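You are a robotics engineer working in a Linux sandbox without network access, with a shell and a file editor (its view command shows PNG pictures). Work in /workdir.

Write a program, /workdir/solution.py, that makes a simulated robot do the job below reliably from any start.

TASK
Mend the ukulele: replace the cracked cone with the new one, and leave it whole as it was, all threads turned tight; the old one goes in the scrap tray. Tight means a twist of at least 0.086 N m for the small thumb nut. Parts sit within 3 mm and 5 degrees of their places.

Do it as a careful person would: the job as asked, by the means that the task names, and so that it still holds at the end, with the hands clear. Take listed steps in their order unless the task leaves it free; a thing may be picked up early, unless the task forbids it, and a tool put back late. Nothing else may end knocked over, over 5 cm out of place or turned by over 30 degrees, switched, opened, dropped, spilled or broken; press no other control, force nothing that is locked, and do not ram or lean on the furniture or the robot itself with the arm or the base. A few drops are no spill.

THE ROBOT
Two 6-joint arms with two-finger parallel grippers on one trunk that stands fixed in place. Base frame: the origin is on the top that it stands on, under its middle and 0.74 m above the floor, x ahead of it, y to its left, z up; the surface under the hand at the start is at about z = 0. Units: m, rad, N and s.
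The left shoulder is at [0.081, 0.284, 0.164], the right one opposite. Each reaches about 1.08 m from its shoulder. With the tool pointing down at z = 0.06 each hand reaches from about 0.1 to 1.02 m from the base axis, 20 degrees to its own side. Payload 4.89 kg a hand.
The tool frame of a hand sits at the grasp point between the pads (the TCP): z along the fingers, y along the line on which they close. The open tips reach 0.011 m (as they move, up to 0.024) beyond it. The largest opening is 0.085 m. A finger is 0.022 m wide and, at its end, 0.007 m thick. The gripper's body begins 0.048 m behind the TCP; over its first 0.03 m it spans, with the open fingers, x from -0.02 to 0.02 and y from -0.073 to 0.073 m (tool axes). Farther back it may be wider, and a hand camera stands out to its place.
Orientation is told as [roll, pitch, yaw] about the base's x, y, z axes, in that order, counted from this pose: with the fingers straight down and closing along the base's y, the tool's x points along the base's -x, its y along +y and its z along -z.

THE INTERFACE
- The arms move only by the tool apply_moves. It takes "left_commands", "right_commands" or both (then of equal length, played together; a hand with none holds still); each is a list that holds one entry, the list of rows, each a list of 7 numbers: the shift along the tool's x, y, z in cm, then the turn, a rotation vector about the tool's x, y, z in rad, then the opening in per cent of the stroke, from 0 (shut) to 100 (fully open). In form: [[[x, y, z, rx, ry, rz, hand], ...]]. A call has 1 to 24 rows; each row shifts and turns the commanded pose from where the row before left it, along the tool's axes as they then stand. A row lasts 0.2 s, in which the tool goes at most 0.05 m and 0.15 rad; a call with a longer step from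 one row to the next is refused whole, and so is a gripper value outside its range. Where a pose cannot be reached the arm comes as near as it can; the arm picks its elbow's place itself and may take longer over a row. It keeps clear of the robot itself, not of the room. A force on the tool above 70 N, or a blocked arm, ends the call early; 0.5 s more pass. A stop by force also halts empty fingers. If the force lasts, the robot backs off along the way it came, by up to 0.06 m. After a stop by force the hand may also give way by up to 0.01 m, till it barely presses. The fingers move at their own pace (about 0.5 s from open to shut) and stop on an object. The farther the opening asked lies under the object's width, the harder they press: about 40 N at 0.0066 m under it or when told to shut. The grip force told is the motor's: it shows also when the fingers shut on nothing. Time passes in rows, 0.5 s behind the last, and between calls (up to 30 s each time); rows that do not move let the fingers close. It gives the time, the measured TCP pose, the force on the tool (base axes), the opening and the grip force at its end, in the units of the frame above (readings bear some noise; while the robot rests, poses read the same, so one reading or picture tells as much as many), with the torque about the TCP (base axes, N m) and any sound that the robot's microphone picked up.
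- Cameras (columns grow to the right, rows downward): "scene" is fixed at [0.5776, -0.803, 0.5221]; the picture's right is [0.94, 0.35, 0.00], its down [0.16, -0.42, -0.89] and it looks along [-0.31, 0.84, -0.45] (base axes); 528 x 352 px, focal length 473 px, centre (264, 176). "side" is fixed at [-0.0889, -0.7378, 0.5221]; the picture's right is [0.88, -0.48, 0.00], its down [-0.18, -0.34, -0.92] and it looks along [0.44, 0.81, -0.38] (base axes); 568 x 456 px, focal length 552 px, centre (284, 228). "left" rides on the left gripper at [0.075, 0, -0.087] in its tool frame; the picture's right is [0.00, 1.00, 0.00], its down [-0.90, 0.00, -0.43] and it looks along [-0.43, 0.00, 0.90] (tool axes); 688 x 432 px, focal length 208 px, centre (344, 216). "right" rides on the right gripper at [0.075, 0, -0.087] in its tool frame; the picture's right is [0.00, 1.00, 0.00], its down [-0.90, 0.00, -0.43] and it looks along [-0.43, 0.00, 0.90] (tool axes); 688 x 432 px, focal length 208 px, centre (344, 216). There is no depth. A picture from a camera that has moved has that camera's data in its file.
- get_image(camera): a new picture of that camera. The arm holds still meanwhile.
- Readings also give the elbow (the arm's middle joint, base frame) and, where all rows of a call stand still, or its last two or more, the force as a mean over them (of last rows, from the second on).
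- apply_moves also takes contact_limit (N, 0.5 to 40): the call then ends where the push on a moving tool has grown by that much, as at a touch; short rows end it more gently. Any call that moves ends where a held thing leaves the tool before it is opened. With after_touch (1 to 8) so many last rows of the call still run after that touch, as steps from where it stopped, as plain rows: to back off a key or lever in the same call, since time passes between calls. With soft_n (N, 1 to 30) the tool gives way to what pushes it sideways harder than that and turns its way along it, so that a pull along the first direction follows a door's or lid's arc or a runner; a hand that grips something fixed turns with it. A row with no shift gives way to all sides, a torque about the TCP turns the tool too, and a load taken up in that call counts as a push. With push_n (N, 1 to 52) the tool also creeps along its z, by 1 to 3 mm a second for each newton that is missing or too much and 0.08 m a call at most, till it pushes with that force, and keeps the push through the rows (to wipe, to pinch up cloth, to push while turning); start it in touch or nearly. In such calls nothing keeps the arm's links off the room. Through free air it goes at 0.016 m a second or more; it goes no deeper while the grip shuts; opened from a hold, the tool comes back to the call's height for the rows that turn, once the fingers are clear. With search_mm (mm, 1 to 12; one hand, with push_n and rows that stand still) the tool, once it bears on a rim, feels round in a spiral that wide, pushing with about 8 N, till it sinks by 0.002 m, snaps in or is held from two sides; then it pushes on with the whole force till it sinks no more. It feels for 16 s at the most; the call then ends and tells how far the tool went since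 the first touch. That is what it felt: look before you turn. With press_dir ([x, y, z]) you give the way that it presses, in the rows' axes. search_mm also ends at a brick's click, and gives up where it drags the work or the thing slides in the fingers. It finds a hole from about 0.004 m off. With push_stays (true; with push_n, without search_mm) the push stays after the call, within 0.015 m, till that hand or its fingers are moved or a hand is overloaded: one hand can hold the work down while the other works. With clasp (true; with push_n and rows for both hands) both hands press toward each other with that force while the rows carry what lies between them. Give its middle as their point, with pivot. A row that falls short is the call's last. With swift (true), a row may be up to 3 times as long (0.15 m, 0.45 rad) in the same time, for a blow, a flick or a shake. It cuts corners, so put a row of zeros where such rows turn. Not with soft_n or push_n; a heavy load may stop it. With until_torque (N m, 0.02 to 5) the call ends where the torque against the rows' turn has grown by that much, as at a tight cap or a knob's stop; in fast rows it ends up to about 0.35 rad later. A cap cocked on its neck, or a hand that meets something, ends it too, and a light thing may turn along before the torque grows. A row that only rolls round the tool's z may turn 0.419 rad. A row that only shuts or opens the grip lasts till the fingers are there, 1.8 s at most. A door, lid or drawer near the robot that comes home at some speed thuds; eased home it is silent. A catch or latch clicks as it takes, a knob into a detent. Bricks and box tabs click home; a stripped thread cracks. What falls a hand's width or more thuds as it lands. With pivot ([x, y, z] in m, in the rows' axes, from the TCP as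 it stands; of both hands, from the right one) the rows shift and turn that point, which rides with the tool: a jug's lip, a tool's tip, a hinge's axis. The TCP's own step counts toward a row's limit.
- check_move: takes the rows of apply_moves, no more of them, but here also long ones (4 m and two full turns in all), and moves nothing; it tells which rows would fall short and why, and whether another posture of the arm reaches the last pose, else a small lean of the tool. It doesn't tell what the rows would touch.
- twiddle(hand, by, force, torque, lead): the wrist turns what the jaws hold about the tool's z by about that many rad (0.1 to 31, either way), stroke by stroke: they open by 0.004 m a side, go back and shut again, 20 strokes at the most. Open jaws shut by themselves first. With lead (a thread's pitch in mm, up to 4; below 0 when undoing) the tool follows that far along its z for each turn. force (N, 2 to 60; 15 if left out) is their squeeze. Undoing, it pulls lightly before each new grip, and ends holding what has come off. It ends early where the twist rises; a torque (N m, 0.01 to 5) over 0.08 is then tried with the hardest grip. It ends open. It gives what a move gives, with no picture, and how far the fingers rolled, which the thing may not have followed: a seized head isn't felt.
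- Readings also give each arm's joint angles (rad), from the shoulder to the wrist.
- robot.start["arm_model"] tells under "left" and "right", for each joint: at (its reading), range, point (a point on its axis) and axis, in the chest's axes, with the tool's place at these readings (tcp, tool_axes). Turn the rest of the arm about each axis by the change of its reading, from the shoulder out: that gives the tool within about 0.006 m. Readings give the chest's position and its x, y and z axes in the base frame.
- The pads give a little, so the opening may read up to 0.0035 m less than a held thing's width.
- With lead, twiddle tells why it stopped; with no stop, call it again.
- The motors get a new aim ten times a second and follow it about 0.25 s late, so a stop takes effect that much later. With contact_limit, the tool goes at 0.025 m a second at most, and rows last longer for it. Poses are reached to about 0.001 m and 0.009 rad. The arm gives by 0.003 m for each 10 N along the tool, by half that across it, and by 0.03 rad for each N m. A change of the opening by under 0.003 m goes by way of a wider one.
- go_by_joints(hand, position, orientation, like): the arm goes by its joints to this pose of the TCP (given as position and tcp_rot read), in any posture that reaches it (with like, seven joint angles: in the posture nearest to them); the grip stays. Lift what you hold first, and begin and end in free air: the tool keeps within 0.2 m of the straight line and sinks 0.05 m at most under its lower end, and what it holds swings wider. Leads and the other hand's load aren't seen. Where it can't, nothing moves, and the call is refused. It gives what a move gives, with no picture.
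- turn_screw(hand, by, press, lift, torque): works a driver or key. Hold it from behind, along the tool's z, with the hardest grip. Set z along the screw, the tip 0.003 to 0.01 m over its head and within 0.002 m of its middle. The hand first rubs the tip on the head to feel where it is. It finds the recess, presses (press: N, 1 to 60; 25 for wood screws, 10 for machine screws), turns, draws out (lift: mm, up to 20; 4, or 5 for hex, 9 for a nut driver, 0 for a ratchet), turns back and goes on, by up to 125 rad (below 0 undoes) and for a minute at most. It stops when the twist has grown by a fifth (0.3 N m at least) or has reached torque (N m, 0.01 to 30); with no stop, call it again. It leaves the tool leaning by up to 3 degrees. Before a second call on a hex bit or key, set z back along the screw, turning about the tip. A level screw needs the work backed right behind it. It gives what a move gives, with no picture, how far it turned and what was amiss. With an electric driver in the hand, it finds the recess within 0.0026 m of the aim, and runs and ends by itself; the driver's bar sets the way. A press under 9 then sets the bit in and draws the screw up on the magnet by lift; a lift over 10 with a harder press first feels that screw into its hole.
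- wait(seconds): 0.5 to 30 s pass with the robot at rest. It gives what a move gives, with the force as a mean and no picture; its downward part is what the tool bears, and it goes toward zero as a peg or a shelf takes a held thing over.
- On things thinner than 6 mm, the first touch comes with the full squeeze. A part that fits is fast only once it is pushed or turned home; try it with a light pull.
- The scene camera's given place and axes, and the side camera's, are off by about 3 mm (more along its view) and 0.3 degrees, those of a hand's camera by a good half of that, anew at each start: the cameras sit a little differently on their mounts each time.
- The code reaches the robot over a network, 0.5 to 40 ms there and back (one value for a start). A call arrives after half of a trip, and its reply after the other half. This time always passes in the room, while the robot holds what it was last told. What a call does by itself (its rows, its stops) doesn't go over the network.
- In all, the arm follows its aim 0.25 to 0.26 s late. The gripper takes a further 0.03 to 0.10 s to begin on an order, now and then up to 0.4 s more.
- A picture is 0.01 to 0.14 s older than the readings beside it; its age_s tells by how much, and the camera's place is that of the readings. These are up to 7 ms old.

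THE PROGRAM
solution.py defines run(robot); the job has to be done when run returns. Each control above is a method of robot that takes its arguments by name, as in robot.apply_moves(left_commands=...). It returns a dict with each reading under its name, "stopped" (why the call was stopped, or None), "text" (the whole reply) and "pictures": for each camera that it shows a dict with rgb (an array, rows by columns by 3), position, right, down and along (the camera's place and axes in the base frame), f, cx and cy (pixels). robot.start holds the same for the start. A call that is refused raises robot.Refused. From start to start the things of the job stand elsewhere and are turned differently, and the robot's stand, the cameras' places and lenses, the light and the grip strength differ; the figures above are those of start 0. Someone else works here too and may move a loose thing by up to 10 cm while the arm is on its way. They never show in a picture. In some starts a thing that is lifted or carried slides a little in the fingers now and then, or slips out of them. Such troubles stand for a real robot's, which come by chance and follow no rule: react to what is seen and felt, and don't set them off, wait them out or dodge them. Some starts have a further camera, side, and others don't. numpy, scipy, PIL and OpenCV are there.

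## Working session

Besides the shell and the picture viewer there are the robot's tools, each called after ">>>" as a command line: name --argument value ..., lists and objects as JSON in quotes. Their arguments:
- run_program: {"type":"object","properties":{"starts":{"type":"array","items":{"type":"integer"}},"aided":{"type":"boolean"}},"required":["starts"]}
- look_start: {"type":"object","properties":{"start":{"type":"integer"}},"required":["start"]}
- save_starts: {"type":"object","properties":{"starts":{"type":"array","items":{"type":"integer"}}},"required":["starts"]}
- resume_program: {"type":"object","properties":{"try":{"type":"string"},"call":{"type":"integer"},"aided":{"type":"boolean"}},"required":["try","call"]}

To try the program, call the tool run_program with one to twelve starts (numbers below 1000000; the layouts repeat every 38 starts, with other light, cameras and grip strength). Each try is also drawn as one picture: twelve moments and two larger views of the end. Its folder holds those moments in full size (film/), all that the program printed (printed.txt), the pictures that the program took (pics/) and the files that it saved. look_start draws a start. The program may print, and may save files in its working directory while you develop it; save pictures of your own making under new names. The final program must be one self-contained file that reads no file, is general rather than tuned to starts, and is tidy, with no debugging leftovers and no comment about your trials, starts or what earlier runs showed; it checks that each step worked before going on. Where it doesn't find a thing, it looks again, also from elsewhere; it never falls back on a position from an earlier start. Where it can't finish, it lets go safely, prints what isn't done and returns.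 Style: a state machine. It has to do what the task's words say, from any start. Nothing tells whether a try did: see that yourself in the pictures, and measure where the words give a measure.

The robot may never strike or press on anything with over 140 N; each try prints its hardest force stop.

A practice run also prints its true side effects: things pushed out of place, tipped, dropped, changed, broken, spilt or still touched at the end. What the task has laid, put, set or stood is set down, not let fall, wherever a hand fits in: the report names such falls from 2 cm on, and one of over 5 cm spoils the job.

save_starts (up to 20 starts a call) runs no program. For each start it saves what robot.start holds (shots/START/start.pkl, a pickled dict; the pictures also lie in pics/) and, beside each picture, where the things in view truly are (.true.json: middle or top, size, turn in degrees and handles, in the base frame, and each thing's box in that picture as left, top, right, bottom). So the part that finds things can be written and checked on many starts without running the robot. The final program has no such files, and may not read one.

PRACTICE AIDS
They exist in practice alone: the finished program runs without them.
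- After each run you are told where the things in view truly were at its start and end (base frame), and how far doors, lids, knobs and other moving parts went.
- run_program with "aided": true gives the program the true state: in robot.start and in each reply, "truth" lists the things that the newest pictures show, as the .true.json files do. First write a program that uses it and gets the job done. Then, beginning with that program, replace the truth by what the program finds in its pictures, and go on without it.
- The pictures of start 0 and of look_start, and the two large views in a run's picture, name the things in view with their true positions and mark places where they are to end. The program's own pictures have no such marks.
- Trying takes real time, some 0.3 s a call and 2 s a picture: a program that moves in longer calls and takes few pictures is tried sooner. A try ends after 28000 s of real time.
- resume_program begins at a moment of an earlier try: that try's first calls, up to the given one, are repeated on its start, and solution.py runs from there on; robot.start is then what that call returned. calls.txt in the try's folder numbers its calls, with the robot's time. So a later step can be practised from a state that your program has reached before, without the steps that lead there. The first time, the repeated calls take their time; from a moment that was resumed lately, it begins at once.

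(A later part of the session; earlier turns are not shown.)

```bash
cd /workdir && cat dev/src/a_geom.py dev/src/b_vision.py dev/src/c_shapes.py
```

```text
"""Mend the resonator ukulele: take it apart, scrap the cracked cone, fit the new one, rebuild it.

The job runs as a state machine (see Job). Everything is found with the hand cameras by fitting
the outlines of the known shapes to the pictures. A hand's frame has its origin at the TCP and its
z pointing from the fingers to the wrist; a thing's frame has its origin under its middle and z up.
"""
import copy
import enum
import itertools
import math

import cv2
import numpy as np
from scipy.ndimage import minimum_filter1d
from scipy.optimize import least_squares
from scipy.spatial.transform import Rotation

PI = math.pi
MM = 0.001
TOOL_AXES = np.array([-1.0, 1.0, -1.0])     # hand axes to tool axes, and back
LEVEL = np.array([MM, MM, 0, 0.01, 0, 0])   # the ways in which a thing that stands level can be off


# ---------------------------------------------------------------- frames

def frames(values):
    """The 4 x 4 poses for rows of x, y, z, yaw, pitch and roll."""
    poses = np.tile(np.eye(4), (len(values), 1, 1))
    poses[:, :3, :3] = Rotation.from_euler("xyz", values[:, :2:-1]).as_matrix()
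    poses[:, :3, 3] = values[:, :3]
    return poses


def frame(x=0.0, y=0.0, z=0.0, yaw=0.0, pitch=0.0, roll=0.0):
    return frames(np.array([[x, y, z, yaw, pitch, roll]]))[0]


def frame_mm(x=0.0, y=0.0, z=0.0, yaw=0.0):
    return frame(x * MM, y * MM, z * MM, yaw)


def place_of(pose):
    return pose[..., :3, 3]


def angles_of(pose):
    """Yaw, pitch and roll."""
    return Rotation.from_matrix(pose[:3, :3]).as_euler("xyz")[::-1]


def angle_of(pose):
    return Rotation.from_matrix(pose[:3, :3]).magnitude()


def tilt_of(pose):
    return np.arccos(np.clip(pose[..., 2, 2], -1.0, 1.0))


def raised(pose, height):
    return frame(z=height) @ pose


def apply(pose, points):
    return points @ pose[:3, :3].T + pose[:3, 3]


def apply_each(poses, points):
    return points @ poses[:, :3, :3].transpose(0, 2, 1) + poses[:, None, :3, 3]


def wrap(angle, period=2 * PI):
    return (angle + period / 2) % period - period / 2


def unit(vectors):
    return vectors / (np.linalg.norm(vectors, axis=-1, keepdims=True) + 1e-12)


def apart(first, second):
    """The level distance between two poses."""
    return float(np.linalg.norm(place_of(first)[:2] - place_of(second)[:2]))


def thinned(points, count):
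    return points[::max(1, len(points) // count)]


inverse = np.linalg.inv


# ---------------------------------------------------------------- pictures

def ramp(value, low, high):
    return np.clip((value - low) / (high - low), 0.0, 1.0)


def finger_reach(gap):
    """How far the finger tips reach beyond the TCP at this opening."""
    return float(np.interp(gap, [0.017, 0.025, 0.039, 0.051, 0.085],
                           [0.0243, 0.0239, 0.0227, 0.0208, 0.0108]))


def finger_sections(gap):
    """Cuts through one half of the gripper from its tip up: half width, from y, to y and z in mm."""
    tip, inner = -finger_reach(gap) / MM, gap / 2 / MM
    return np.array([(11.5, inner - 0.3, inner + 8.5, tip - 0.5),
                     (12.0, inner - 0.3, inner + 10, tip + 18),
                     (14.0, inner - 0.3, inner + 24, tip + 36),
                     (16.0, inner / 2 - 2, inner / 2 + 50, 45.0),
                     (22.0, -10.0, 60.0, 55.0),
                     (30.0, -10.0, 60.0, 80.0)])


def shades_of(rgb):
    """Maps that are about 1 higher on things of one colour than around them."""
    rgb = rgb.astype(np.float32)
    red, green, blue = rgb[..., 0], rgb[..., 1], rgb[..., 2]
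    peak = rgb.max(axis=2)
    level = peak + 12
    light = np.log(rgb.mean(axis=2) + 10) / 0.7
    red_lead, green_lead = (red - green) / level, (green - blue) / level
    brass = ramp(green_lead, 0.18, 0.40) * ramp(red_lead, 0.45, 0.35)
    wooden = ramp(abs(red_lead - 0.20), 0.12, 0.09) * ramp(abs(green_lead - 0.23), 0.11, 0.08)
    slope_u, slope_v = (cv2.Sobel(light, cv2.CV_32F, *way, scale=1 / 8) for way in ((1, 0), (0, 1)))
    uu, uv, vv = (cv2.GaussianBlur(product, (0, 0), 1.2)
                  for product in (slope_u * slope_u, slope_u * slope_v, slope_v * slope_v))
    return {
        "rgb": rgb,
        "grain": np.dstack([uu - vv, 2 * uv]) / (uu + vv + 0.0008)[..., None],
        "blue": ramp(blue - red, -30, 60),
        "brass": brass,
        "not brass": 1 - brass,
        "grey": ramp((peak - rgb.min(axis=2)) / level, 0.38, 0.18),
        "red": ramp(red_lead, 0.33, 0.50),
        "wood": wooden * ramp(light - np.average(light, weights=wooden + 1e-6), -0.8, -0.6),
        "light": light,
        "dark": -light,
        "change": light,
    }


class View:
    """A hand camera's picture, with the pose that the hand had."""

    def __init__(self, picture, hand, mount, gap):
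        self.shades = shades_of(picture["rgb"])
        self.focal = float(picture["f"])
        self.middle = np.array([picture["cx"], picture["cy"]], float) - 0.5
        self.hand = hand
        self.set_mount(mount)
        self.shades["seen"] = self._past_fingers(gap)

    def set_mount(self, mount):
        self.eye = place_of(self.hand @ mount)
        self.to_camera = inverse(self.hand @ mount)

    def _past_fingers(self, gap):
        """1 where the gripper does not hide the room."""
        seen = np.ones(self.shades["light"].shape, np.float32)
        for side in (1, -1):
            corners = [[(x, side * y, z) for x in (-wide, wide) for y in (near, far)]
                       for wide, near, far, z in finger_sections(gap)]
            for lower, upper in zip(corners, corners[1:]):
                self._hide(seen, apply(self.hand, np.array(lower + upper) * MM))
        return seen

    def without(self, points):
        """The same view, with the part of it that these points cover counted as hidden."""
        view = copy.copy(self)
        view.shades = dict(self.shades, seen=self.shades["seen"].copy())
        view._hide(view.shades["seen"], points)
        return view

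    def _hide(self, seen, points):
        cv2.fillConvexPoly(seen, cv2.convexHull(np.round(self.project(points)).astype(np.int32)), 0.0)

    def project(self, points):
        local = apply(self.to_camera, points)
        return self.middle + self.focal * local[..., :2] / np.maximum(local[..., 2:], 0.005)

    def sample(self, shade, pixels):
        """A shade at these pixels, which come in rows and columns."""
        return cv2.remap(self.shades[shade], pixels.astype(np.float32), None, cv2.INTER_LINEAR)

    def flatten(self, shade, grid, height):
        """A shade as it lies on a level plane, seen from above."""
        return self.sample(shade, self.project(np.dstack([grid, np.full(grid.shape[:2], height)])))

    def trace(self, pose, points, tangents):
        """The pixels of a thing's edge points and their outward directions in the picture."""
        pixels = self.project(apply(pose, points))
        along = unit(self.project(apply(pose, points + 0.1 * MM * tangents)) - pixels)
        return pixels, np.stack([-along[:, 1], along[:, 0]], axis=1)


def grid_round(centre, half, cell):
    steps = np.arange(-round(half / cell), round(half / cell) + 1) * cell
    return np.dstack(np.meshgrid(centre[0] + steps, centre[1] + steps, indexing="ij"))


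# ---------------------------------------------------------------- shapes (given in mm)

def ring(radius, z, x=0.0, y=0.0, count=32):
    turn = np.arange(count) * 2 * PI / count
    return np.stack([x + radius * np.cos(turn), y + radius * np.sin(turn), np.full(count, z)], 1)


def drum(radius, bottom, top, count=32):
    return np.vstack([ring(radius, bottom, count=count), ring(radius, top, count=count)])


def block(xs, ys, zs):
    return np.array([(x, y, z) for x in xs for y in ys for z in zs], float)


class Edges:
    """A group of edges across which one shade falls. The shade "change" may also rise."""

    weight = 1.0

    def drop(self, inner, outer):
        return abs(inner - outer) * 2 if self.shade == "change" else inner - outer


class Lines(Edges):
    """Closed edges on a thing's top. Going along each, the shade is high on the left."""

    def __init__(self, shade, *loops):
        self.shade = shade
        self.points = np.vstack(loops) * MM
        self.tangents = unit(np.vstack([np.roll(p, -1, 0) - np.roll(p, 1, 0) for p in loops]))

    def edges(self, view, pose):
        return self.points, self.tangents


class Bores(Lines):
    """The mouths of holes that go through a thing, from its top down to z = 0."""

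    def __init__(self, shade, *loops, weight=1.0):
        super().__init__(shade, *loops)
        self.weight = weight

    def edges(self, view, pose):
        if unit(view.eye - place_of(pose)) @ pose[:3, 2] > 0:
            return self.points, self.tangents
        return self.points * [1, 1, 0], -self.tangents


class Solids(Edges):
    """Convex bodies of one shade, whose joint silhouette is the edge."""

    def __init__(self, shade, *bodies):
        self.shade = shade
        self.bodies = [body * MM for body in bodies]
        self.points = np.vstack(self.bodies)

    def edges(self, view, pose):
        shadows = [view.project(apply(pose, body)).astype(np.float32) for body in self.bodies]
        orders = [cv2.convexHull(s, clockwise=True, returnPoints=False).ravel() for s in shadows]
        hulls = [shadow[order] for shadow, order in zip(shadows, orders)]
        points, tangents = [], []
        for body, order, hull in zip(self.bodies, orders, hulls):
            sides = np.roll(hull, -1, 0) - hull
            lengths = np.linalg.norm(sides, axis=1) + 1e-9
            ends = np.cumsum(lengths)
            run = (np.arange(64) + 0.5) * ends[-1] / 64
            side = np.searchsorted(ends, run)
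            share = (1 - (ends[side] - run) / lengths[side])[:, None]
            corners, steps = body[order], np.roll(body[order], -1, 0) - body[order]
            bare = [all(cv2.pointPolygonTest(other, (float(u), float(v)), True) < -0.3
                        for other in hulls if other is not hull)
                    for u, v in hull[side] + share * sides[side]]
            points.append((corners[side] + share * steps[side])[bare])
            tangents.append(unit(steps[side])[bare])
        return np.vstack(points), np.vstack(tangents)


class Shape:
    """What a thing looks like: its edges, and its plan view if it is searched for on a plane."""

    def __init__(self, *groups, plan=None):
        self.groups = groups
        self.plan = plan if plan is None else plan * MM
        self.points = np.vstack([group.points for group in groups])
        self.centre = frame(*(self.points.min(axis=0) + self.points.max(axis=0)) / 2)
        self.size = np.linalg.norm(self.points - place_of(self.centre), axis=1).max()

    def scores(self, view, poses):
        """For each of some nearby poses, the share of the edges in view that show there, sharp or blurred."""
        poses = np.asarray(poses)
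        middle = poses[np.argmin(((poses - poses.mean(axis=0)) ** 2).sum(axis=(1, 2)))]
        total = 0.0
        for group in self.groups:
            points, tangents = group.edges(view, middle)
            outward = view.trace(middle, points, tangents)[1]
            pixels = view.project(apply_each(poses, points))
            for slack in (1.25, 2.5):
                inner, outer = pixels - slack * outward, pixels + slack * outward
                seen = view.sample("seen", inner) * view.sample("seen", outer)
                drop = group.drop(view.sample(group.shade, inner), view.sample(group.shade, outer))
                total += group.weight * (seen * ramp(drop, 0.1, 0.5)).sum(1) / np.maximum(seen.sum(1), len(points) / 4)
        return total / sum(2 * group.weight for group in self.groups)

    def score(self, view, pose):
        return float(self.scores(view, [pose])[0])

    def match(self, view, pose, reach):
        """Looks for each edge within reach pixels. Gives a function: how far a pose misses them."""
        steps = np.arange(-reach - 3.25, reach + 3.26, 0.5)
        between = steps[3:-4] + 0.25
        window = (abs(between) <= reach) * (1 - abs(between) / (4 * reach))
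        found = []
        for group in self.groups:
            points, tangents = group.edges(view, pose)
            pixels, outward = view.trace(pose, points, tangents)
            across = pixels[:, None] + steps[:, None] * outward[:, None]
            shade = view.sample(group.shade, across)
            right_way = ramp(group.drop(shade[:, :-7], shade[:, 7:]), 0.15, 0.5)
            change = np.linalg.norm(np.diff(view.sample("rgb", across), axis=1), axis=2)[:, 3:-3]
            best = (cv2.blur(change, (3, 1)) * right_way * window).argmax(axis=1)
            mass = change ** 2 * (abs(between - between[best, None]) <= 1.01)
            edge = pixels + ((mass * between).sum(1) / (mass.sum(1) + 1e-9))[:, None] * outward
            seen = view.sample("seen", edge[:, None] + np.array([[-1.5], [1.5]]) * outward[:, None])
            found.append((points, edge, outward, right_way[np.arange(len(best)), best] * seen.min(1)))
        points, edge, outward, weight = (np.concatenate(column) for column in zip(*found))
        return lambda at: weight * ((view.project(apply(at, points)) - edge) * outward).sum(1)

    def spots(self, view, centre, half, level, yaws, count):
        """The likeliest poses for the thing standing at this level, by its plan view."""
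        size = np.linalg.norm(self.plan[:, :2], axis=1).max()
        cell = min(size / 6, 4 * MM)
        grid = grid_round(centre, half + size, cell)
        height = level + self.plan[0, 2]
        seen = view.flatten("seen", grid, height)
        shade = view.flatten(self.groups[0].shade, grid, height)
        shade = np.where(seen > 0.99, shade - np.median(shade), 0).astype(np.float32)
        radius = round(size / cell) + 5
        answers = []
        for yaw in yaws:
            inside = np.zeros((2 * radius + 1,) * 2, np.float32)
            corners = apply(frame(yaw=yaw), self.plan)[:, 1::-1] / cell + radius
            cv2.fillPoly(inside, [np.round(corners).astype(np.int32)], 1.0)
            core = cv2.erode(inside, np.ones((3, 3)))
            band = cv2.dilate(inside, np.ones((9, 9))) - cv2.dilate(inside, np.ones((3, 3)))
            kernel = core / core.sum() - band / band.sum()
            answers.append(cv2.filter2D(shade, -1, kernel, borderType=cv2.BORDER_CONSTANT))
        best, turn = np.max(answers, axis=0), np.argmax(answers, axis=0)
        best[np.linalg.norm(grid - centre[:2], axis=2) > half] = 0
        poses = []
        while len(poses) < count and best.max() > 0.12:
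            at = np.unravel_index(best.argmax(), best.shape)
            poses.append(frame(*grid[at], level, yaws[turn[at]]))
            best[np.linalg.norm(grid - grid[at], axis=2) < size] = 0
        return poses

    def scan(self, views, pose, spread, pivot=None, counts=9):
        """The best pose on a grid of shifts and turns about the pivot, up to spread each way."""
        pivot = pose if pivot is None else pivot
        axes = [np.linspace(-1, 1, n) if s else [0.0] for s, n in zip(spread, np.broadcast_to(counts, 6))]
        shares = np.stack(np.meshgrid(*axes, indexing="ij"), axis=-1).reshape(-1, 6)
        poses = pivot @ frames(shares * spread) @ inverse(pivot) @ pose
        scores = sum(self.scores(view, poses) for view in views)
        return poses[np.argmax(scores - 0.005 * (shares ** 2).sum(1))]

    def fit(self, views, pose, spread, pivot=None, reaches=(3.0, 2.0, 1.5)):
        """Draws a nearly right pose onto the edges in the pictures. Gives the pose and its score."""
        pivot = pose if pivot is None else pivot
        spread = np.array(spread, float)
        free = np.flatnonzero(spread)
        rest = inverse(pivot) @ pose

        def moved(values):
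            change = np.zeros(6)
            change[free] = values * spread[free]
            return pivot @ frame(*change) @ rest

        def misses(values):
            at = moved(values)
            return np.concatenate([match(at) for match in matches] + [0.5 * values])

        values = np.zeros(len(free))
        for reach in reaches:
            matches = [self.match(view, moved(values), reach) for view in views]
            values = least_squares(misses, values, loss="cauchy", f_scale=reach / 4, max_nfev=12).x
        pose = moved(values)
        return pose, float(np.mean([self.score(view, pose) for view in views]))

    def find_near(self, views, pose, spread, pivot=None, counts=9):
        return self.fit(views, self.scan(views, pose, spread, pivot, counts), spread, pivot)

    def refine(self, views, pose, spread):
        """Fits a rough pose of the thing, however it is turned. Gives the pose and its score."""
        for _ in range(2):
            pose, score = self.fit(views, pose, spread, pose @ self.centre)
        return pose, score

    def contrast(self, view, poses, band):
        """A broad measure of how the thing stands out at each pose, however that is turned."""
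        compass = ring(1.0, 0.0, count=24)[:, :2]
        blobs = [group for group in self.groups if isinstance(group, Solids) and group.shade != "change"]
        blobs = blobs or self.groups[:1]
        total = 0.0
        for group in blobs:
            pixels = view.project(apply_each(poses, thinned(group.points, 32))).astype(np.float32)
            rim = np.take_along_axis(pixels, (compass[::2] @ pixels.transpose(0, 2, 1)).argmax(2)[..., None], 1)
            rim = np.stack([rim, (rim + np.roll(rim, -1, 1)) / 2], axis=2).reshape(len(poses), -1, 2)
            spokes = rim - rim.mean(axis=1, keepdims=True)
            slack = band * np.linalg.norm(spokes, axis=2, keepdims=True).mean(axis=1, keepdims=True)
            inner, outer = rim - band * spokes, rim + slack * compass
            within = np.minimum(view.sample(group.shade, inner), view.sample(group.shade, rim - 2 * band * spokes))
            drop = within - view.sample(group.shade, outer)
            seen = view.sample("seen", inner) * view.sample("seen", outer)
            total += (seen * ramp(drop, 0.0, 0.6)).sum(1) / np.maximum(seen.sum(1), 16)
        return total / len(blobs)

    def hunt(self, views, poses, doubt, spin):
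        """Climbs from many random poses to those that suit the pictures best. Gives them in order."""
        chance = np.random.default_rng(0)
        stride = np.array([self.size] * 3 + [1.5 * spin, 1.5, 1.5])

        def rate(some, band):
            return np.concatenate([np.mean([self.contrast(view, lot, band) for view in views], axis=0) - doubt(lot)
                                   for lot in np.array_split(some, len(some) // 2000 + 1)])

        for kept, band in ((600, 0.3), (400, 0.2), (250, 0.12), (150, 0.07)):
            scores = rate(poses, band)
            best = np.argsort(-scores)[:kept]
            poses, scores = poses[best], scores[best]
            for _ in range(25):
                steps = chance.normal(size=(len(poses), 6)) * stride * band * chance.random((len(poses), 1))
                tried = poses @ self.centre @ frames(steps) @ inverse(self.centre)
                rated = rate(tried, band)
                poses[rated > scores] = tried[rated > scores]
                scores = np.maximum(scores, rated)
        order = np.argsort(-scores)
        return poses[order[scores[order] > 0.15]]

    def unlike(self, poses, count, by_turn):
        """The first few of these poses that differ from each other in place or, if asked, in how they are turned."""
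        marks = np.hstack([place_of(poses @ self.centre) / self.size / (1 if by_turn else 4),
                           poses[:, :3, 2] * by_turn, poses[:, :3, 1] * by_turn * (self.size > 0.02)])
        chosen, left = [], np.ones(len(poses), bool)
        while len(chosen) < count and left.any():
            chosen.append(poses[left.argmax()])
            left &= np.linalg.norm(marks - marks[left.argmax()], axis=1) > 0.35
        return chosen


def calibrate(views, shape, pose, mount):
    """Finds where the camera truly sits on its hand, from several views of one level thing."""
    spread = np.array([3 * MM] * 3 + [0.01] * 3 + [10 * MM, 10 * MM, 0.05])

    def unpack(values):
        change = values * spread
        seat = mount @ frame(*change[:6])
        for view in views:
            view.set_mount(seat)
        return seat, pose @ frame(change[6], change[7], 0.0, change[8])

    def misses(values):
        at = unpack(values)[1]
        return np.concatenate([match(at) for match in matches] + [0.5 * values])

    values = np.zeros(9)
    for reach in (8.0, 5.0, 3.0, 2.0, 1.5):
        matches = [shape.match(view, unpack(values)[1], reach) for view in views]
        values = least_squares(misses, values, loss="cauchy", f_scale=reach / 4, max_nfev=15).x
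    mount, pose = unpack(values)
    return mount, pose, min(shape.score(view, pose) for view in views)


# ---------------------------------------------------------------- the things (mm)

# The ukulele's frame lies on its top, over the middle of the well, with the neck toward -y.
TOP_HEIGHT = 73 * MM
BODY_RADII = [      # the edge of the painted top round (0, -50), from the tail on, every 3 degrees
    156.9, 157.0, 157.2, 157.6, 158.1, 158.6, 159.1, 159.6, 159.8, 159.9, 159.5, 158.7, 157.4,
    155.5, 153.3, 150.7, 147.7, 144.3, 140.6, 136.6, 132.3, 127.8, 123.0, 118.1, 113.1, 108.0,
    102.9, 97.9, 93.4, 89.5, 86.3, 83.7, 81.7, 80.3, 79.4, 79.0, 79.0, 79.5, 80.6, 82.4, 84.8,
    88.6, 93.9, 101.1, 110.0, 119.4, 128.2, 135.5, 141.4, 146.4, 150.4, 153.2, 155.2, 156.4,
    157.3, 157.6, 157.6, 157.5, 157.3, 157.1, 157.0]


def body_outline():
    radii = np.array(BODY_RADII + BODY_RADII[-2:0:-1])
    turn = np.radians(3 * np.arange(len(radii)))
    return np.stack([-radii * np.sin(turn), radii * np.cos(turn) - 50, np.full(len(radii), -0.25)], 1)


def plate_holes():
    """The four fields of sound holes in the cover plate."""
    return [ring(2.3, 2.0, radius * math.cos(turn), radius * math.sin(turn), count=6)
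            for radius, count in ((40, 3), (50, 4), (60, 5), (69, 4))
            for quarter in range(4)
            for turn in (quarter + 0.5) * PI / 2 + (np.arange(count) - (count - 1) / 2) * 9.6 / radius]


def oblong(half_x, half_y, z):
    return np.array([(half_x, -half_y, z), (half_x, half_y, z), (-half_x, half_y, z), (-half_x, -half_y, z)], float)


class RidgedCone(Shape):
    """A cone may have the colour of what lies round it, so it is told by the run of its ridges."""

    def __init__(self):
        self.boss = Shape(Lines("change", ring(20, 27), ring(10.5, 27)))
        super().__init__(Lines("change", ring(74, 1, count=64)), *self.boss.groups)
        self.ridges = Lines("light", *(ring(radius, (74 - radius) * 0.39, count=25) for radius in range(26, 73, 5)))

    def contrast(self, view, poses, band=None):
        pixels = view.project(apply_each(poses, self.ridges.points))
        ahead = view.project(apply_each(poses, self.ridges.points + 0.1 * MM * self.ridges.tangents))
        along = unit(ahead - pixels)
        grain = view.sample("grain", pixels)
        agree = (grain[..., 0] * (along[..., 1] ** 2 - along[..., 0] ** 2)
                 - grain[..., 1] * 2 * along[..., 0] * along[..., 1])
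        seen = view.sample("seen", pixels)
        return 1.25 * (seen * agree).sum(1) / np.maximum(seen.sum(1), seen.shape[1] * 0.6)

    def scores(self, view, poses):
        return (super().scores(view, poses) + self.contrast(view, np.asarray(poses))) / 2

    def refine(self, views, pose, spread):
        """Finds the boss, then the tilt about it. The rings of the empty well have no boss."""
        pose = self.boss.scan(views, pose, [12 * MM] * 3 + [0] * 3, counts=13)
        for sweep in (0.45, 0.2):
            pose = self.scan(views, pose, [0, 0, 0, 0, sweep, sweep], pose @ self.boss.centre, 25)
            pose, score = self.fit(views, pose, spread, pose @ self.centre)
        return pose, min(score, np.mean([self.boss.score(view, pose) for view in views]))


class HoledPlate(Shape):
    """The cover plate, whose turn shows only in its sound holes."""

    def __init__(self):
        self.rim = Shape(Lines("grey", ring(92, 2, count=72)))
        super().__init__(*self.rim.groups, Lines("dark", *plate_holes()))

    def refine(self, views, pose, spread):
        pose = self.rim.fit(views, pose, [0.01, 0.01, 0.01, 0, 0.2, 0.2], reaches=(12.0, 8.0, 5.0, 3.0))[0]
        return super().refine(views, self.scan(views, pose, [0, 0, 0, PI / 4, 0, 0], counts=91), spread)


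BODY = Shape(Lines("blue", body_outline()), plan=body_outline())
TRAY = Shape(Solids("red", block((-88.5, 88.5), (-88.5, 88.5), (0, 35))), plan=oblong(90, 90, 25))
BRIGHT_CONE = Shape(Solids("grey", np.vstack([drum(74, 0, 1.9, count=64), ring(20, 27)])), plan=ring(74, 2))
CONE = RidgedCone()
PLATE = HoledPlate()
NUT = Shape(Solids("brass", drum(8.7, 6, 14.8), drum(5.8, 0, 6)), Bores("dark", ring(2.3, 14.8, count=24)))
NUT_ON_BRASS = Shape(Solids("change", drum(8.9, 6, 14.9), drum(5.9, 0, 6)), NUT.groups[1])
FALLEN_NUT = Shape(NUT.groups[0], NUT_ON_BRASS.groups[0], Bores("dark", ring(2.3, 14.8, count=8), weight=0.4))
TAILPIECE = Shape(Solids("brass", block((-17, 17), (-25, 25), (0, 3)), block((-17, 17), (-25, -18), (0, 11.4))),
                  Bores("not brass", ring(2.4, 3, count=12), ring(2.1, 3, y=19, count=12), weight=0.5))
BISCUIT = Shape(Solids("dark", drum(20, 6, 13.5)), Solids("light", block((-17.8, 17.8), (-2, 2), (13.5, 21.5))))


# ---------------------------------------------------------------- room and bulk

def spaced(start, end, step=1.0):
    return np.linspace(start, end, math.ceil(np.linalg.norm(np.subtract(end, start)) / step) + 1)


def lathed(*profile):
    """Points on the surface that a profile of radii and heights sweeps round z."""
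    return np.vstack([ring(radius, z, count=math.ceil(2 * PI * radius) + 1)
                      for start, end in zip(profile, profile[1:]) for radius, z in spaced(start, end)])


def slab(xs, ys, zs, step=1.0):
    return block(spaced(*xs, step), spaced(*ys, step), spaced(*zs, step))


def hand_bulk(gap):
    """Points on the fingers, the gripper, the camera and the wrist."""
    sections = finger_sections(gap)
    cuts = np.vstack([spaced(*sections[at:at + 2], step) for at, step in enumerate((3.0, 9.0, 9.0, 9.0, 9.0))])
    half = np.vstack([block(np.linspace(-wide, wide, 5), (near, far), [z]) for wide, near, far, z in cuts])
    camera = slab((-97, -27), (-25, 25), (72, 72), 14.0)
    wrist = [ring(48, z, count=10) for z in (110, 170, 230)]
    return np.vstack([half, half * [1, -1, 1], camera, *wrist]) * MM


class Relief:
    """A map of how high the things on the table reach."""

    CELL = 1.5 * MM
    CORNER = np.array([-0.15, -0.55])

    def __init__(self, heights=None):
        self.heights = np.zeros((640, 800), np.float32) if heights is None else heights

    def _cells(self, points):
        cells = np.round((points[..., :2] - self.CORNER) / self.CELL).astype(np.int32)
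        return np.clip(cells, 0, np.array(self.heights.shape, np.int32) - 1)

    def paint(self, pose, outline):
        """Sets the height within a level outline that is given in mm."""
        corners = apply(pose, outline * MM)
        cv2.fillPoly(self.heights, [self._cells(corners)[:, ::-1].copy()], float(corners[0, 2]))

    def add(self, points):
        np.maximum.at(self.heights, tuple(self._cells(points).T), points[:, 2].astype(np.float32))

    def grown(self, reach):
        """The same map with everything wider by this much, or narrower if that is below 0."""
        size = 2 * round(abs(reach) / self.CELL) + 1
        disc = cv2.getStructuringElement(cv2.MORPH_ELLIPSE, (size, size))
        return Relief((cv2.dilate if reach > 0 else cv2.erode)(self.heights, disc))

    def under(self, points):
        cells = self._cells(points)
        return self.heights[cells[..., 0], cells[..., 1]]

    def clearance(self, poses, bulk):
        """For each pose of a thing, by how much it could sink before it touches."""
        lots = (apply_each(lot, bulk) for lot in np.array_split(poses, len(poses) * len(bulk) // 500000 + 1))
        return np.concatenate([(points[..., 2] - self.under(points)).min(axis=1) for points in lots])


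def bare_relief(body, tray):
    """The table with the robot's trunk, the ukulele's body in its cradle, the scrap tray and the leaflet."""
    relief = Relief()
    relief.paint(frame(), ring(50, 60))
    relief.paint(frame_mm(-30), oblong(105, 32, 115))
    relief.paint(frame_mm(-60), oblong(85, 25, 200))
    sunk = -TOP_HEIGHT / MM
    relief.paint(body @ frame_mm(y=-60), oblong(120, 187, sunk + 6))
    for x, y in block((-89, 89), (100, -86, -205), [0])[:, :2]:
        relief.paint(body, ring(11, sunk + 45, x, y))
    relief.paint(body, (body_outline() + [0, 50, 0]) * [1.025, 1.02, 0] - [0, 50, 0])
    relief.paint(body, ring(75.5, -28, count=72))
    relief.paint(body, ring(62, -68, count=72))
    relief.paint(body @ frame_mm(y=-380), oblong(24, 244, 7))
    for x, y, top in ((0, 84, 14), (0, 103, 8), (66, -52, 11), (-66, -52, 11)):
        relief.paint(body, ring(2.2, top, x, y))
    if tray is not None:
        relief.paint(tray, oblong(91, 91, 35))
        relief.paint(tray, oblong(85, 85, 4))
    # The leaflet leans away behind the ukulele, on the right of the tray.
    end = (body[1, 3] + 0.17 if tray is None else tray[1, 3] - 0.115) / MM
    for rise in range(10, 280, 10):
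        front = body[0, 3] / MM + 134 + rise * 0.6
        relief.paint(frame_mm(front + 300, end - 500), oblong(300, 500, rise))
    return relief
```

```bash
cd /workdir && cat dev/src/d_arm.py dev/src/e_parts.py
```

```text
# ---------------------------------------------------------------- the arms

HIGH = 0.40     # a height of the hand that clears everything on the table


class Trouble(Exception):
    """A step did not work out; it may be tried again."""


class Arm:
    """One arm with its gripper and its hand camera."""

    STROKE = 0.085
    UPPER, FORE, ASIDE, AHEAD, TOOL = 0.425, 0.392, 0.134, 0.1, 0.242   # the links, from the shoulder to the TCP
    NEAREST = 0.255     # how close to its own foot the hand can work
    REST_ROUTES = {     # bearing from the arm's foot, distance from it, height and yaw of the hand
        "left": [(-0.7, 0.34, 0.62, -0.3), (-1.2, 0.29, 0.66, -0.8), (-1.7, 0.28, 0.66, -1.2)],
        "right": [(-0.2, 0.36, 0.60, 0.0), (-0.85, 0.28, 0.66, -1.3), (-1.7, 0.28, 0.66, -1.9)],
    }

    def __init__(self, robot, side):
        self.robot, self.side = robot, side
        self.sign = 1 if side == "left" else -1
        self.read(robot.start)
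        self.opening = self.STROKE
        self.mid_yaw = -0.9 * self.sign                     # the middle of the wrist's range
        self.easy_yaw = 0.0 if side == "left" else PI / 2   # the yaw at which it likes to work
        self.resting = False
        self.calibrated = False
        self.hurried = False        # whether the last move was fast enough to leave a sway
        self.wall = np.inf          # the y up to which the room is free
        self.shoulder = np.add(robot.start["chest position"], robot.start["arm_model"][side]["point"][0])
        self.foot = self.shoulder[:2]
        picture = robot.start["pictures"][side]
        camera = np.eye(4)
        camera[:3] = np.stack([picture[key] for key in ("right", "down", "along", "position")], axis=1)
        self.mount = inverse(self.pose) @ camera

    def read(self, reply):
        roll, pitch, yaw = reply[self.side + "_tcp_rot"]
        joints = reply[self.side + "_joint angles"]
        wound = (joints[6] - joints[0]) * self.sign
        self.values = np.array([*reply[self.side + "_position"], wound + wrap(yaw - wound), pitch, roll])
        self.pose = frame(*self.values)
        self.gap = reply[self.side + "_finger_gap"]
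        return reply

    def look(self):
        if self.hurried:
            self._stand()
        picture = self.robot.get_image(camera=self.side)["pictures"][self.side]
        return View(picture, self.pose, self.mount, self.gap)

    def values_of(self, pose):
        """A pose's x, y, z, yaw, pitch and roll, with the wrist wound the way that has room."""
        yaw, pitch, roll = angles_of(pose)
        about = self.values[3] if abs(wrap(yaw - self.values[3])) < 0.4 else self.mid_yaw
        return np.array([*place_of(pose), about + wrap(yaw - about), pitch, roll])

    def _poses(self, way, step, turn=0.14):
        """Evenly spaced poses from where the hand is through the given values."""
        way = np.vstack([self.values, way])
        legs = np.diff(way, axis=0)
        lengths = np.maximum(np.linalg.norm(legs[:, :3], axis=1) / step, abs(legs[:, 3:]).sum(1) / turn)
        run = np.cumsum([0.0, *(lengths + 1e-9)])
        marks = np.linspace(0, run[-1], math.ceil(run[-1]) + 1)
        return frames(np.stack([np.interp(marks, run, column) for column in way.T], axis=1))

    def _commands(self, poses):
        changes = inverse(poses[:-1]) @ poses[1:]
        turns = Rotation.from_matrix(changes[:, :3, :3]).as_rotvec()
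        rows = np.column_stack([place_of(changes) * TOOL_AXES * 100, turns * TOOL_AXES,
                                np.full(len(changes), self.opening / self.STROKE * 100)])
        return {self.side + "_commands": [rows.tolist()]}

    def _play(self, poses, **options):
        """Goes from pose to pose. Tells whether a touch that was asked for ended the move."""
        last = inverse(poses[-2]) @ poses[-1]
        self.hurried = np.linalg.norm(place_of(last)) > 6 * MM or angle_of(last) > 0.03
        for first in range(0, len(poses) - 1, 24):
            lot = poses[first:first + 25]
            stopped = self.read(self.robot.apply_moves(**self._commands(lot), **options))["stopped"]
            if stopped and "left the tool" in stopped:
                raise Trouble("the part left the fingers")
            if stopped and "blocked" in stopped:
                self._retrace(lot)
                self.wall -= 0.015
                raise Trouble(f"the {self.side} arm has met something")
            if stopped and not options:
                raise Trouble(f"the {self.side} arm was stopped on its way")
            if stopped:
                return True
            distance, angle = self.misses(lot[-1])
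            if distance > 0.012 or angle > 0.08:
                self._retrace(lot)
                raise Trouble(f"the {self.side} arm cannot get there")
        return False

    def _retrace(self, poses):
        """Goes back to the first of the poses along which the hand has got stuck."""
        nearest = np.argmin([np.dot(self.misses(pose), [1.0, 0.1]) for pose in poses])
        back = self._poses([self.values_of(pose) for pose in poses[nearest::-1]], 0.03)
        for first in range(0, len(back) - 1, 24):
            self.read(self.robot.apply_moves(**self._commands(back[first:first + 25])))

    def _stand(self, count=1, **options):
        return self._play(np.array([self.pose] * (count + 1)), **options)

    def misses(self, target):
        """The distance and the angle by which the hand is off a pose."""
        change = inverse(target) @ self.pose
        return np.linalg.norm(place_of(change)), angle_of(change)

    def room(self, hands):
        """For poses of the hand: by how much the arm stays within its reach and off the wall."""
        wrists = place_of(hands) + self.TOOL * hands[..., :3, 2] - self.shoulder
        far = np.maximum(np.linalg.norm(wrists[..., :2], axis=-1), self.ASIDE)
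        bearing = np.arctan2(wrists[..., 1], wrists[..., 0]) + self.sign * np.arcsin(self.ASIDE / far)
        out, up = np.sqrt(far ** 2 - self.ASIDE ** 2) - self.AHEAD, wrists[..., 2]
        span = np.hypot(out, up)
        bend = np.arccos(np.clip((self.UPPER ** 2 + span ** 2 - self.FORE ** 2) / (2 * self.UPPER * span), -1, 1))
        elbow = self.UPPER * np.cos(np.arctan2(up, out) + bend)
        leftmost = self.foot[1] + np.maximum(out * np.sin(bearing), elbow * np.sin(bearing))
        return np.min([far - self.NEAREST, self.UPPER + self.FORE - 0.005 - span, self.wall - 0.065 - leftmost], axis=0)

    def room_over(self, places):
        """The least room that the arm has while it works on things at these places on the table."""
        hands = np.tile(np.eye(4), places.shape[:-1] + (3, 1, 1))
        hands[..., :2, 3], hands[..., 2, 3] = places[..., None, :2], (0.04, 0.1, 0.16)
        return self.room(hands).min(axis=-1)

    def reaches(self, target):
        """Whether the arm can get to a pose by way of a point over it."""
        if self.room(target) < -0.012:
            return False
        near = target @ frame(z=0.016)
        poses = [*self._poses([self.values_of(raised(near, 0.04))], 0.1, 0.45), raised(near, 0.02), near, target]
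        return not any("fall short" in key for key in self.robot.check_move(**self._commands(np.array(poses))))

    def follow(self, way, step, **options):
        """Goes through the given values, where nothing should be in the way."""
        if self._play(self._poses(way, step), **options):
            raise Trouble(f"something is in the way of the {self.side} hand")

    def move(self, target, step=0.04, **options):
        self.follow([self.values_of(target)], step, **options)

    def settle(self, target, within=0.35 * MM):
        """Works off the small error that friction leaves after a move."""
        for _ in range(10):
            distance, angle = self.misses(target)
            if apart(self.pose, target) < within and distance < 3 * within and angle < 20 * within:
                break
            share = 1.0 if distance > 2 * MM else 0.7
            self._play(self._poses([self.values + share * (self.values_of(target) - self.values)], 0.02))

    def feel_to(self, target, force=3.0, step=MM):
        """Goes slowly toward a pose. Tells whether it touched something."""
        return self._play(self._poses([self.values_of(target)], step), contact_limit=force)

    def back_off(self, distance):
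        self.move(self.pose @ frame(z=distance), 0.01)

    def wriggle(self, width_mm):
        """Presses a held part lightly and feels round for the hole or stud under it."""
        self._stand(2, push_n=5, search_mm=width_mm)

    def open_to(self, width):
        width = min(width, self.STROKE)
        if width != self.opening:
            self.opening = width
            self._stand()

    def shut(self):
        self.opening = 0.0
        self._stand(2)

    def twiddle(self, turn, force, torque):
        """Turns a nut between open fingers, tightening if turn is above 0. Gives why it stopped and how far it went."""
        reply = self.read(self.robot.twiddle(hand=self.side, by=turn, force=force, torque=torque,
                                             lead=math.copysign(0.05, turn)))
        stopped = reply["stopped"] or ""
        self.opening = 0.0 if "come off" in stopped else self.gap
        return stopped, abs(reply.get("fingers rolled", 0.0))

    def rise_to(self, height, step=0.04):
        if self.pose[2, 3] < height - 2 * MM:
            self.move(raised(self.pose, height - self.pose[2, 3]), step)

    def _rest_route(self):
        return [frame(*(self.foot + far * np.array([math.cos(bearing), math.sin(bearing)])), height, yaw)
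                for bearing, far, height, yaw in self.REST_ROUTES[self.side]]

    def rest(self):
        """Folds the arm up, out of the other one's way."""
        if not self.resting:
            self.rise_to(HIGH)
            for pose in self._rest_route():
                self.move(pose)
            self.resting = True

    def wake(self, pose):
        """Brings the hand from its rest, or from the start, to a high pose."""
        if self.resting:
            for pose in self._rest_route()[-2::-1]:
                self.move(pose)
            self.resting = False
        self.rise_to(HIGH)
        self.move(pose)


# ---------------------------------------------------------------- the parts

TIGHTENING_TORQUE = 0.2     # N m; well over what counts as tight
LOOSENING_TORQUE = 0.6
LEANS = (-0.68, 0.9)        # how far the hand may lean: with its camera down, and with it up
SLACK = 12 * MM             # by which the fingers open wider than what they take
SCANT_SLACK = 7 * MM        # the same in a tight spot


class Part:
    """A piece of the ukulele and what is known of it. Lengths are given in mm."""

    def __init__(self, name, shape, bulk, seat, grasp, width, headroom,
                 period=None, shelf=None, search=0, pinches=()):
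        self.name, self.shape = name, shape
        self.bulk = np.random.default_rng(0).permutation(bulk) * MM
        self.seat = frame_mm(*seat)                 # its place in the ukulele's frame
        self.shelf = shelf and frame_mm(*shelf)     # where it waits on the ukulele's top, if it is small
        self.grasp = frame_mm(*grasp)               # the hand's pose in its own frame
        self.width = width * MM                     # between the pads
        self.headroom = headroom * MM               # the lift that frees it from its seat
        self.period = period                        # the turn after which it is the same; None if round
        self.search = search                        # how far to feel round for its seat
        self.pinches = pinches                      # other holds: width, way of closing, points between the pads
        self.entry = self.seat                      # where it comes to bear when it is put in
        self.pose = None                            # where it was last
        self.held = None                            # its pose in the hand's frame
        self.astray = False                         # whether it may have fallen or tipped since
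        self.done = False                           # whether the present stage is through with it

    @property
    def small(self):
        return self.shelf is not None

    def freedom(self, spread_mm):
        return LEVEL * spread_mm * [1, 1, 1, self.period is not None, 1, 1]

    def stands_at(self, place, within, turn=PI):
        """Whether it was last seen upright at this place, and turned the same way."""
        off = wrap(angles_of(self.pose)[0] - angles_of(place)[0]) if self.period else 0.0
        return (apart(self.pose, place) < within and abs(self.pose[2, 3] - place[2, 3]) < 2.5 * MM
                and tilt_of(self.pose) < 0.05 and abs(off) <= turn)

    def as_before(self, pose):
        """Of the poses in which it looks the same, the one that is turned least from how it last lay."""
        alike = (pose, pose @ frame(yaw=self.period or 0.0))
        return min(alike, key=lambda other: angle_of(inverse(self.pose) @ other))

    def true_grips(self, pose, yaw):
        """The hand's poses from which it can be put straight into the ukulele."""
        if self.period is None:
            turns = yaw - angles_of(pose)[0] + np.arange(24) * PI / 12
        else:
            turns = (0.0, PI)
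        return np.array([pose @ self.grasp @ frame(yaw=turn) for turn in turns])

    def pinch_grips(self, pinch, chance):
        """Random poses of the hand that squeeze it across, however it lies, and how well each covers it."""
        width, closing, contacts = pinch[0] * MM, pinch[1], pinch[2] * MM
        count, reach = 12000, finger_reach(width)
        up = unit(np.column_stack([chance.uniform(-1.3, 1.3, (count, 2)), np.ones(count)])) @ self.pose[:3, :3]
        across = unit(np.cross([0, 0, 1], up)) if closing is None else np.tile(closing, (count, 1))
        across = across * chance.choice([-1, 1], (count, 1))
        up = unit(up - (up * across).sum(1, keepdims=True) * across)
        along = np.cross(across, up)
        grips = np.tile(np.eye(4), (count, 1, 1))
        grips[:, :3, :3] = np.stack([along, across, up], axis=2)
        grips[:, :3, 3] = (chance.choice(contacts, count) + along * chance.uniform(-9, 9, (count, 1)) * MM
                           + up * (reach - chance.uniform(2, 10, (count, 1)) * MM))
        touch = apply_each(inverse(grips), contacts)
        cover = ramp(abs(touch[..., 0]), 10 * MM, 5 * MM) * (touch[..., 2] > 2 * MM - reach)
        around = self.bulk[np.linalg.norm(self.bulk - contacts.mean(axis=0), axis=1) < 0.04]
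        x, y, z = np.moveaxis(apply_each(inverse(grips), around[:350]), 2, 0)
        fouled = ((abs(x) < 12 * MM) & (abs(y) > width / 2 + MM) & (z > -reach)).any(1)
        keep = ((cover > 0.1).sum(1) >= 4) & ~fouled & (tilt_of(self.pose @ grips) < LEANS[1])
        return grips[keep], cover[keep].sum(1)

    def righting(self, helds):
        """For ways of holding it: the hand's pitch that stands it up best, and the tilt that is left.

        What lies upside down is first laid on its side. Where it would only fall back, the hand stays straight.
        """
        x, z = helds[..., 0, 2], helds[..., 2, 2]
        pitches = np.clip(-np.arctan2(x, z), *LEANS)
        left = np.arccos(np.clip(z * np.cos(pitches) - x * np.sin(pitches), -1, 1))
        futile = max(1.4, tilt_of(self.pose) - 1.05)
        return np.where(left < futile, pitches, 0.0), np.minimum(left, futile)


class Nut(Part):
    """A thumb nut. The heights of its grips are those of the TCP over its foot."""

    THREAD = 38.0   # the turn in rad from the start of its thread to its seat

    def __init__(self, name, seat, shelf, carrying, turning):
        bulk = lathed((3.5, 0), (6, 0), (6, 6), (9, 6), (9, 15), (3.5, 15))
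        pinches = [(18, None, spaced((0, 0, 6.5), (0, 0, 14.5))), (15, [0, 0, 1], ring(3, 7.5, count=8))]
        super().__init__(name, NUT, bulk, seat, (0, 0, carrying), 18,
                         headroom=6, shelf=shelf, search=2.5, pinches=pinches)
        self.entry = raised(self.seat, 4 * MM)
        self.turning = frame_mm(z=turning)
        self.threaded = True
        self.turned = self.THREAD
        self.tight = False

    def turning_place(self, body):
        """Where the TCP is to be for turning it, as far down its thread as it is now."""
        return place_of(body @ self.seat @ self.turning) + [0, 0, 3 * MM * max(1 - self.turned / self.THREAD, 0)]


def ukulele_parts():
    nuts = [Nut("near nut", (-66, -52, 2), (-60, -108), 27.3, 27.3),
            Nut("tail nut", (0, 84, 5), (-36, -108), 32.0, 34.2),
            Nut("far nut", (66, -52, 2), (-12, -108), 27.3, 27.3)]
    tailpiece = Part(
        "tailpiece", TAILPIECE, np.vstack([slab((-17, 17), (-25, 25), (0, 3)), slab((-17, 17), (-25, -18), (3, 11.4))]),
        (0, 84, 2), (0, -15, 23.3, -PI / 2), 34, headroom=14, period=2 * PI, shelf=(59, -149), search=3,
        pinches=[(34, [1, 0, 0], np.vstack([spaced((0, -24, 1.4), (0, 24, 1.4)), spaced((0, -21, 3), (0, -21, 11))])),
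                 (50, [0, 1, 0], spaced((-16, 0, 1.4), (16, 0, 1.4))),
                 (8.5, [0, 1, 0], spaced((-8, -21, 7.5), (8, -21, 7.5))),
                 (3, [0, 0, 1], slab((-14, 14), (-6, 22), (1.5, 1.5), 3.5))])
    strap = [slab(xs, (-8, 8), zs) for xs, zs in (((-50, 50), (27, 27)), ((-50, -50), (2, 27)), ((50, 50), (2, 27)))]
    plate = Part("cover plate", PLATE, np.vstack([lathed((24, 2), (92, 2), (92, 0), (88, 0)), *strap]),
                 (0, 0, 0), (0, 0, 42.3), 16, headroom=17, period=2 * PI, search=3,
                 pinches=[(16, [0, 1, 0], spaced((-12, 0, 24), (12, 0, 24)))])
    disc = lathed((0, 0), (10, 0), (10, 6), (20, 6), (20, 13.5), (0, 13.5))
    biscuit = Part(
        "biscuit bridge", BISCUIT, np.vstack([disc, slab((-18, 18), (-2, 2), (14, 22))]),
        (0, 0, -7), (0, 0, 39.2), 4, headroom=9, period=PI, shelf=(24, -104), search=3,
        pinches=[(40, None, spaced((0, 0, 6.5), (0, 0, 13))), (4, [0, 1, 0], spaced((-17, 0, 19), (17, 0, 19))),
                 (7.5, [0, 0, 1], ring(17, 9.75, count=72))])
    cone = lathed((74, 0), (74, 2), (20, 21), (20, 27), (10.5, 27), (10.5, 21), (0, 21))
    old_cone, new_cone = (Part(name, CONE, cone, (0, 0, -28), (0, 0, 43.6), 40, headroom=31,
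                               pinches=[(40, None, spaced((0, 0, 22), (0, 0, 27), 0.5))])
                          for name in ("cracked cone", "new cone"))
    return nuts, tailpiece, plate, biscuit, old_cone, new_cone
```

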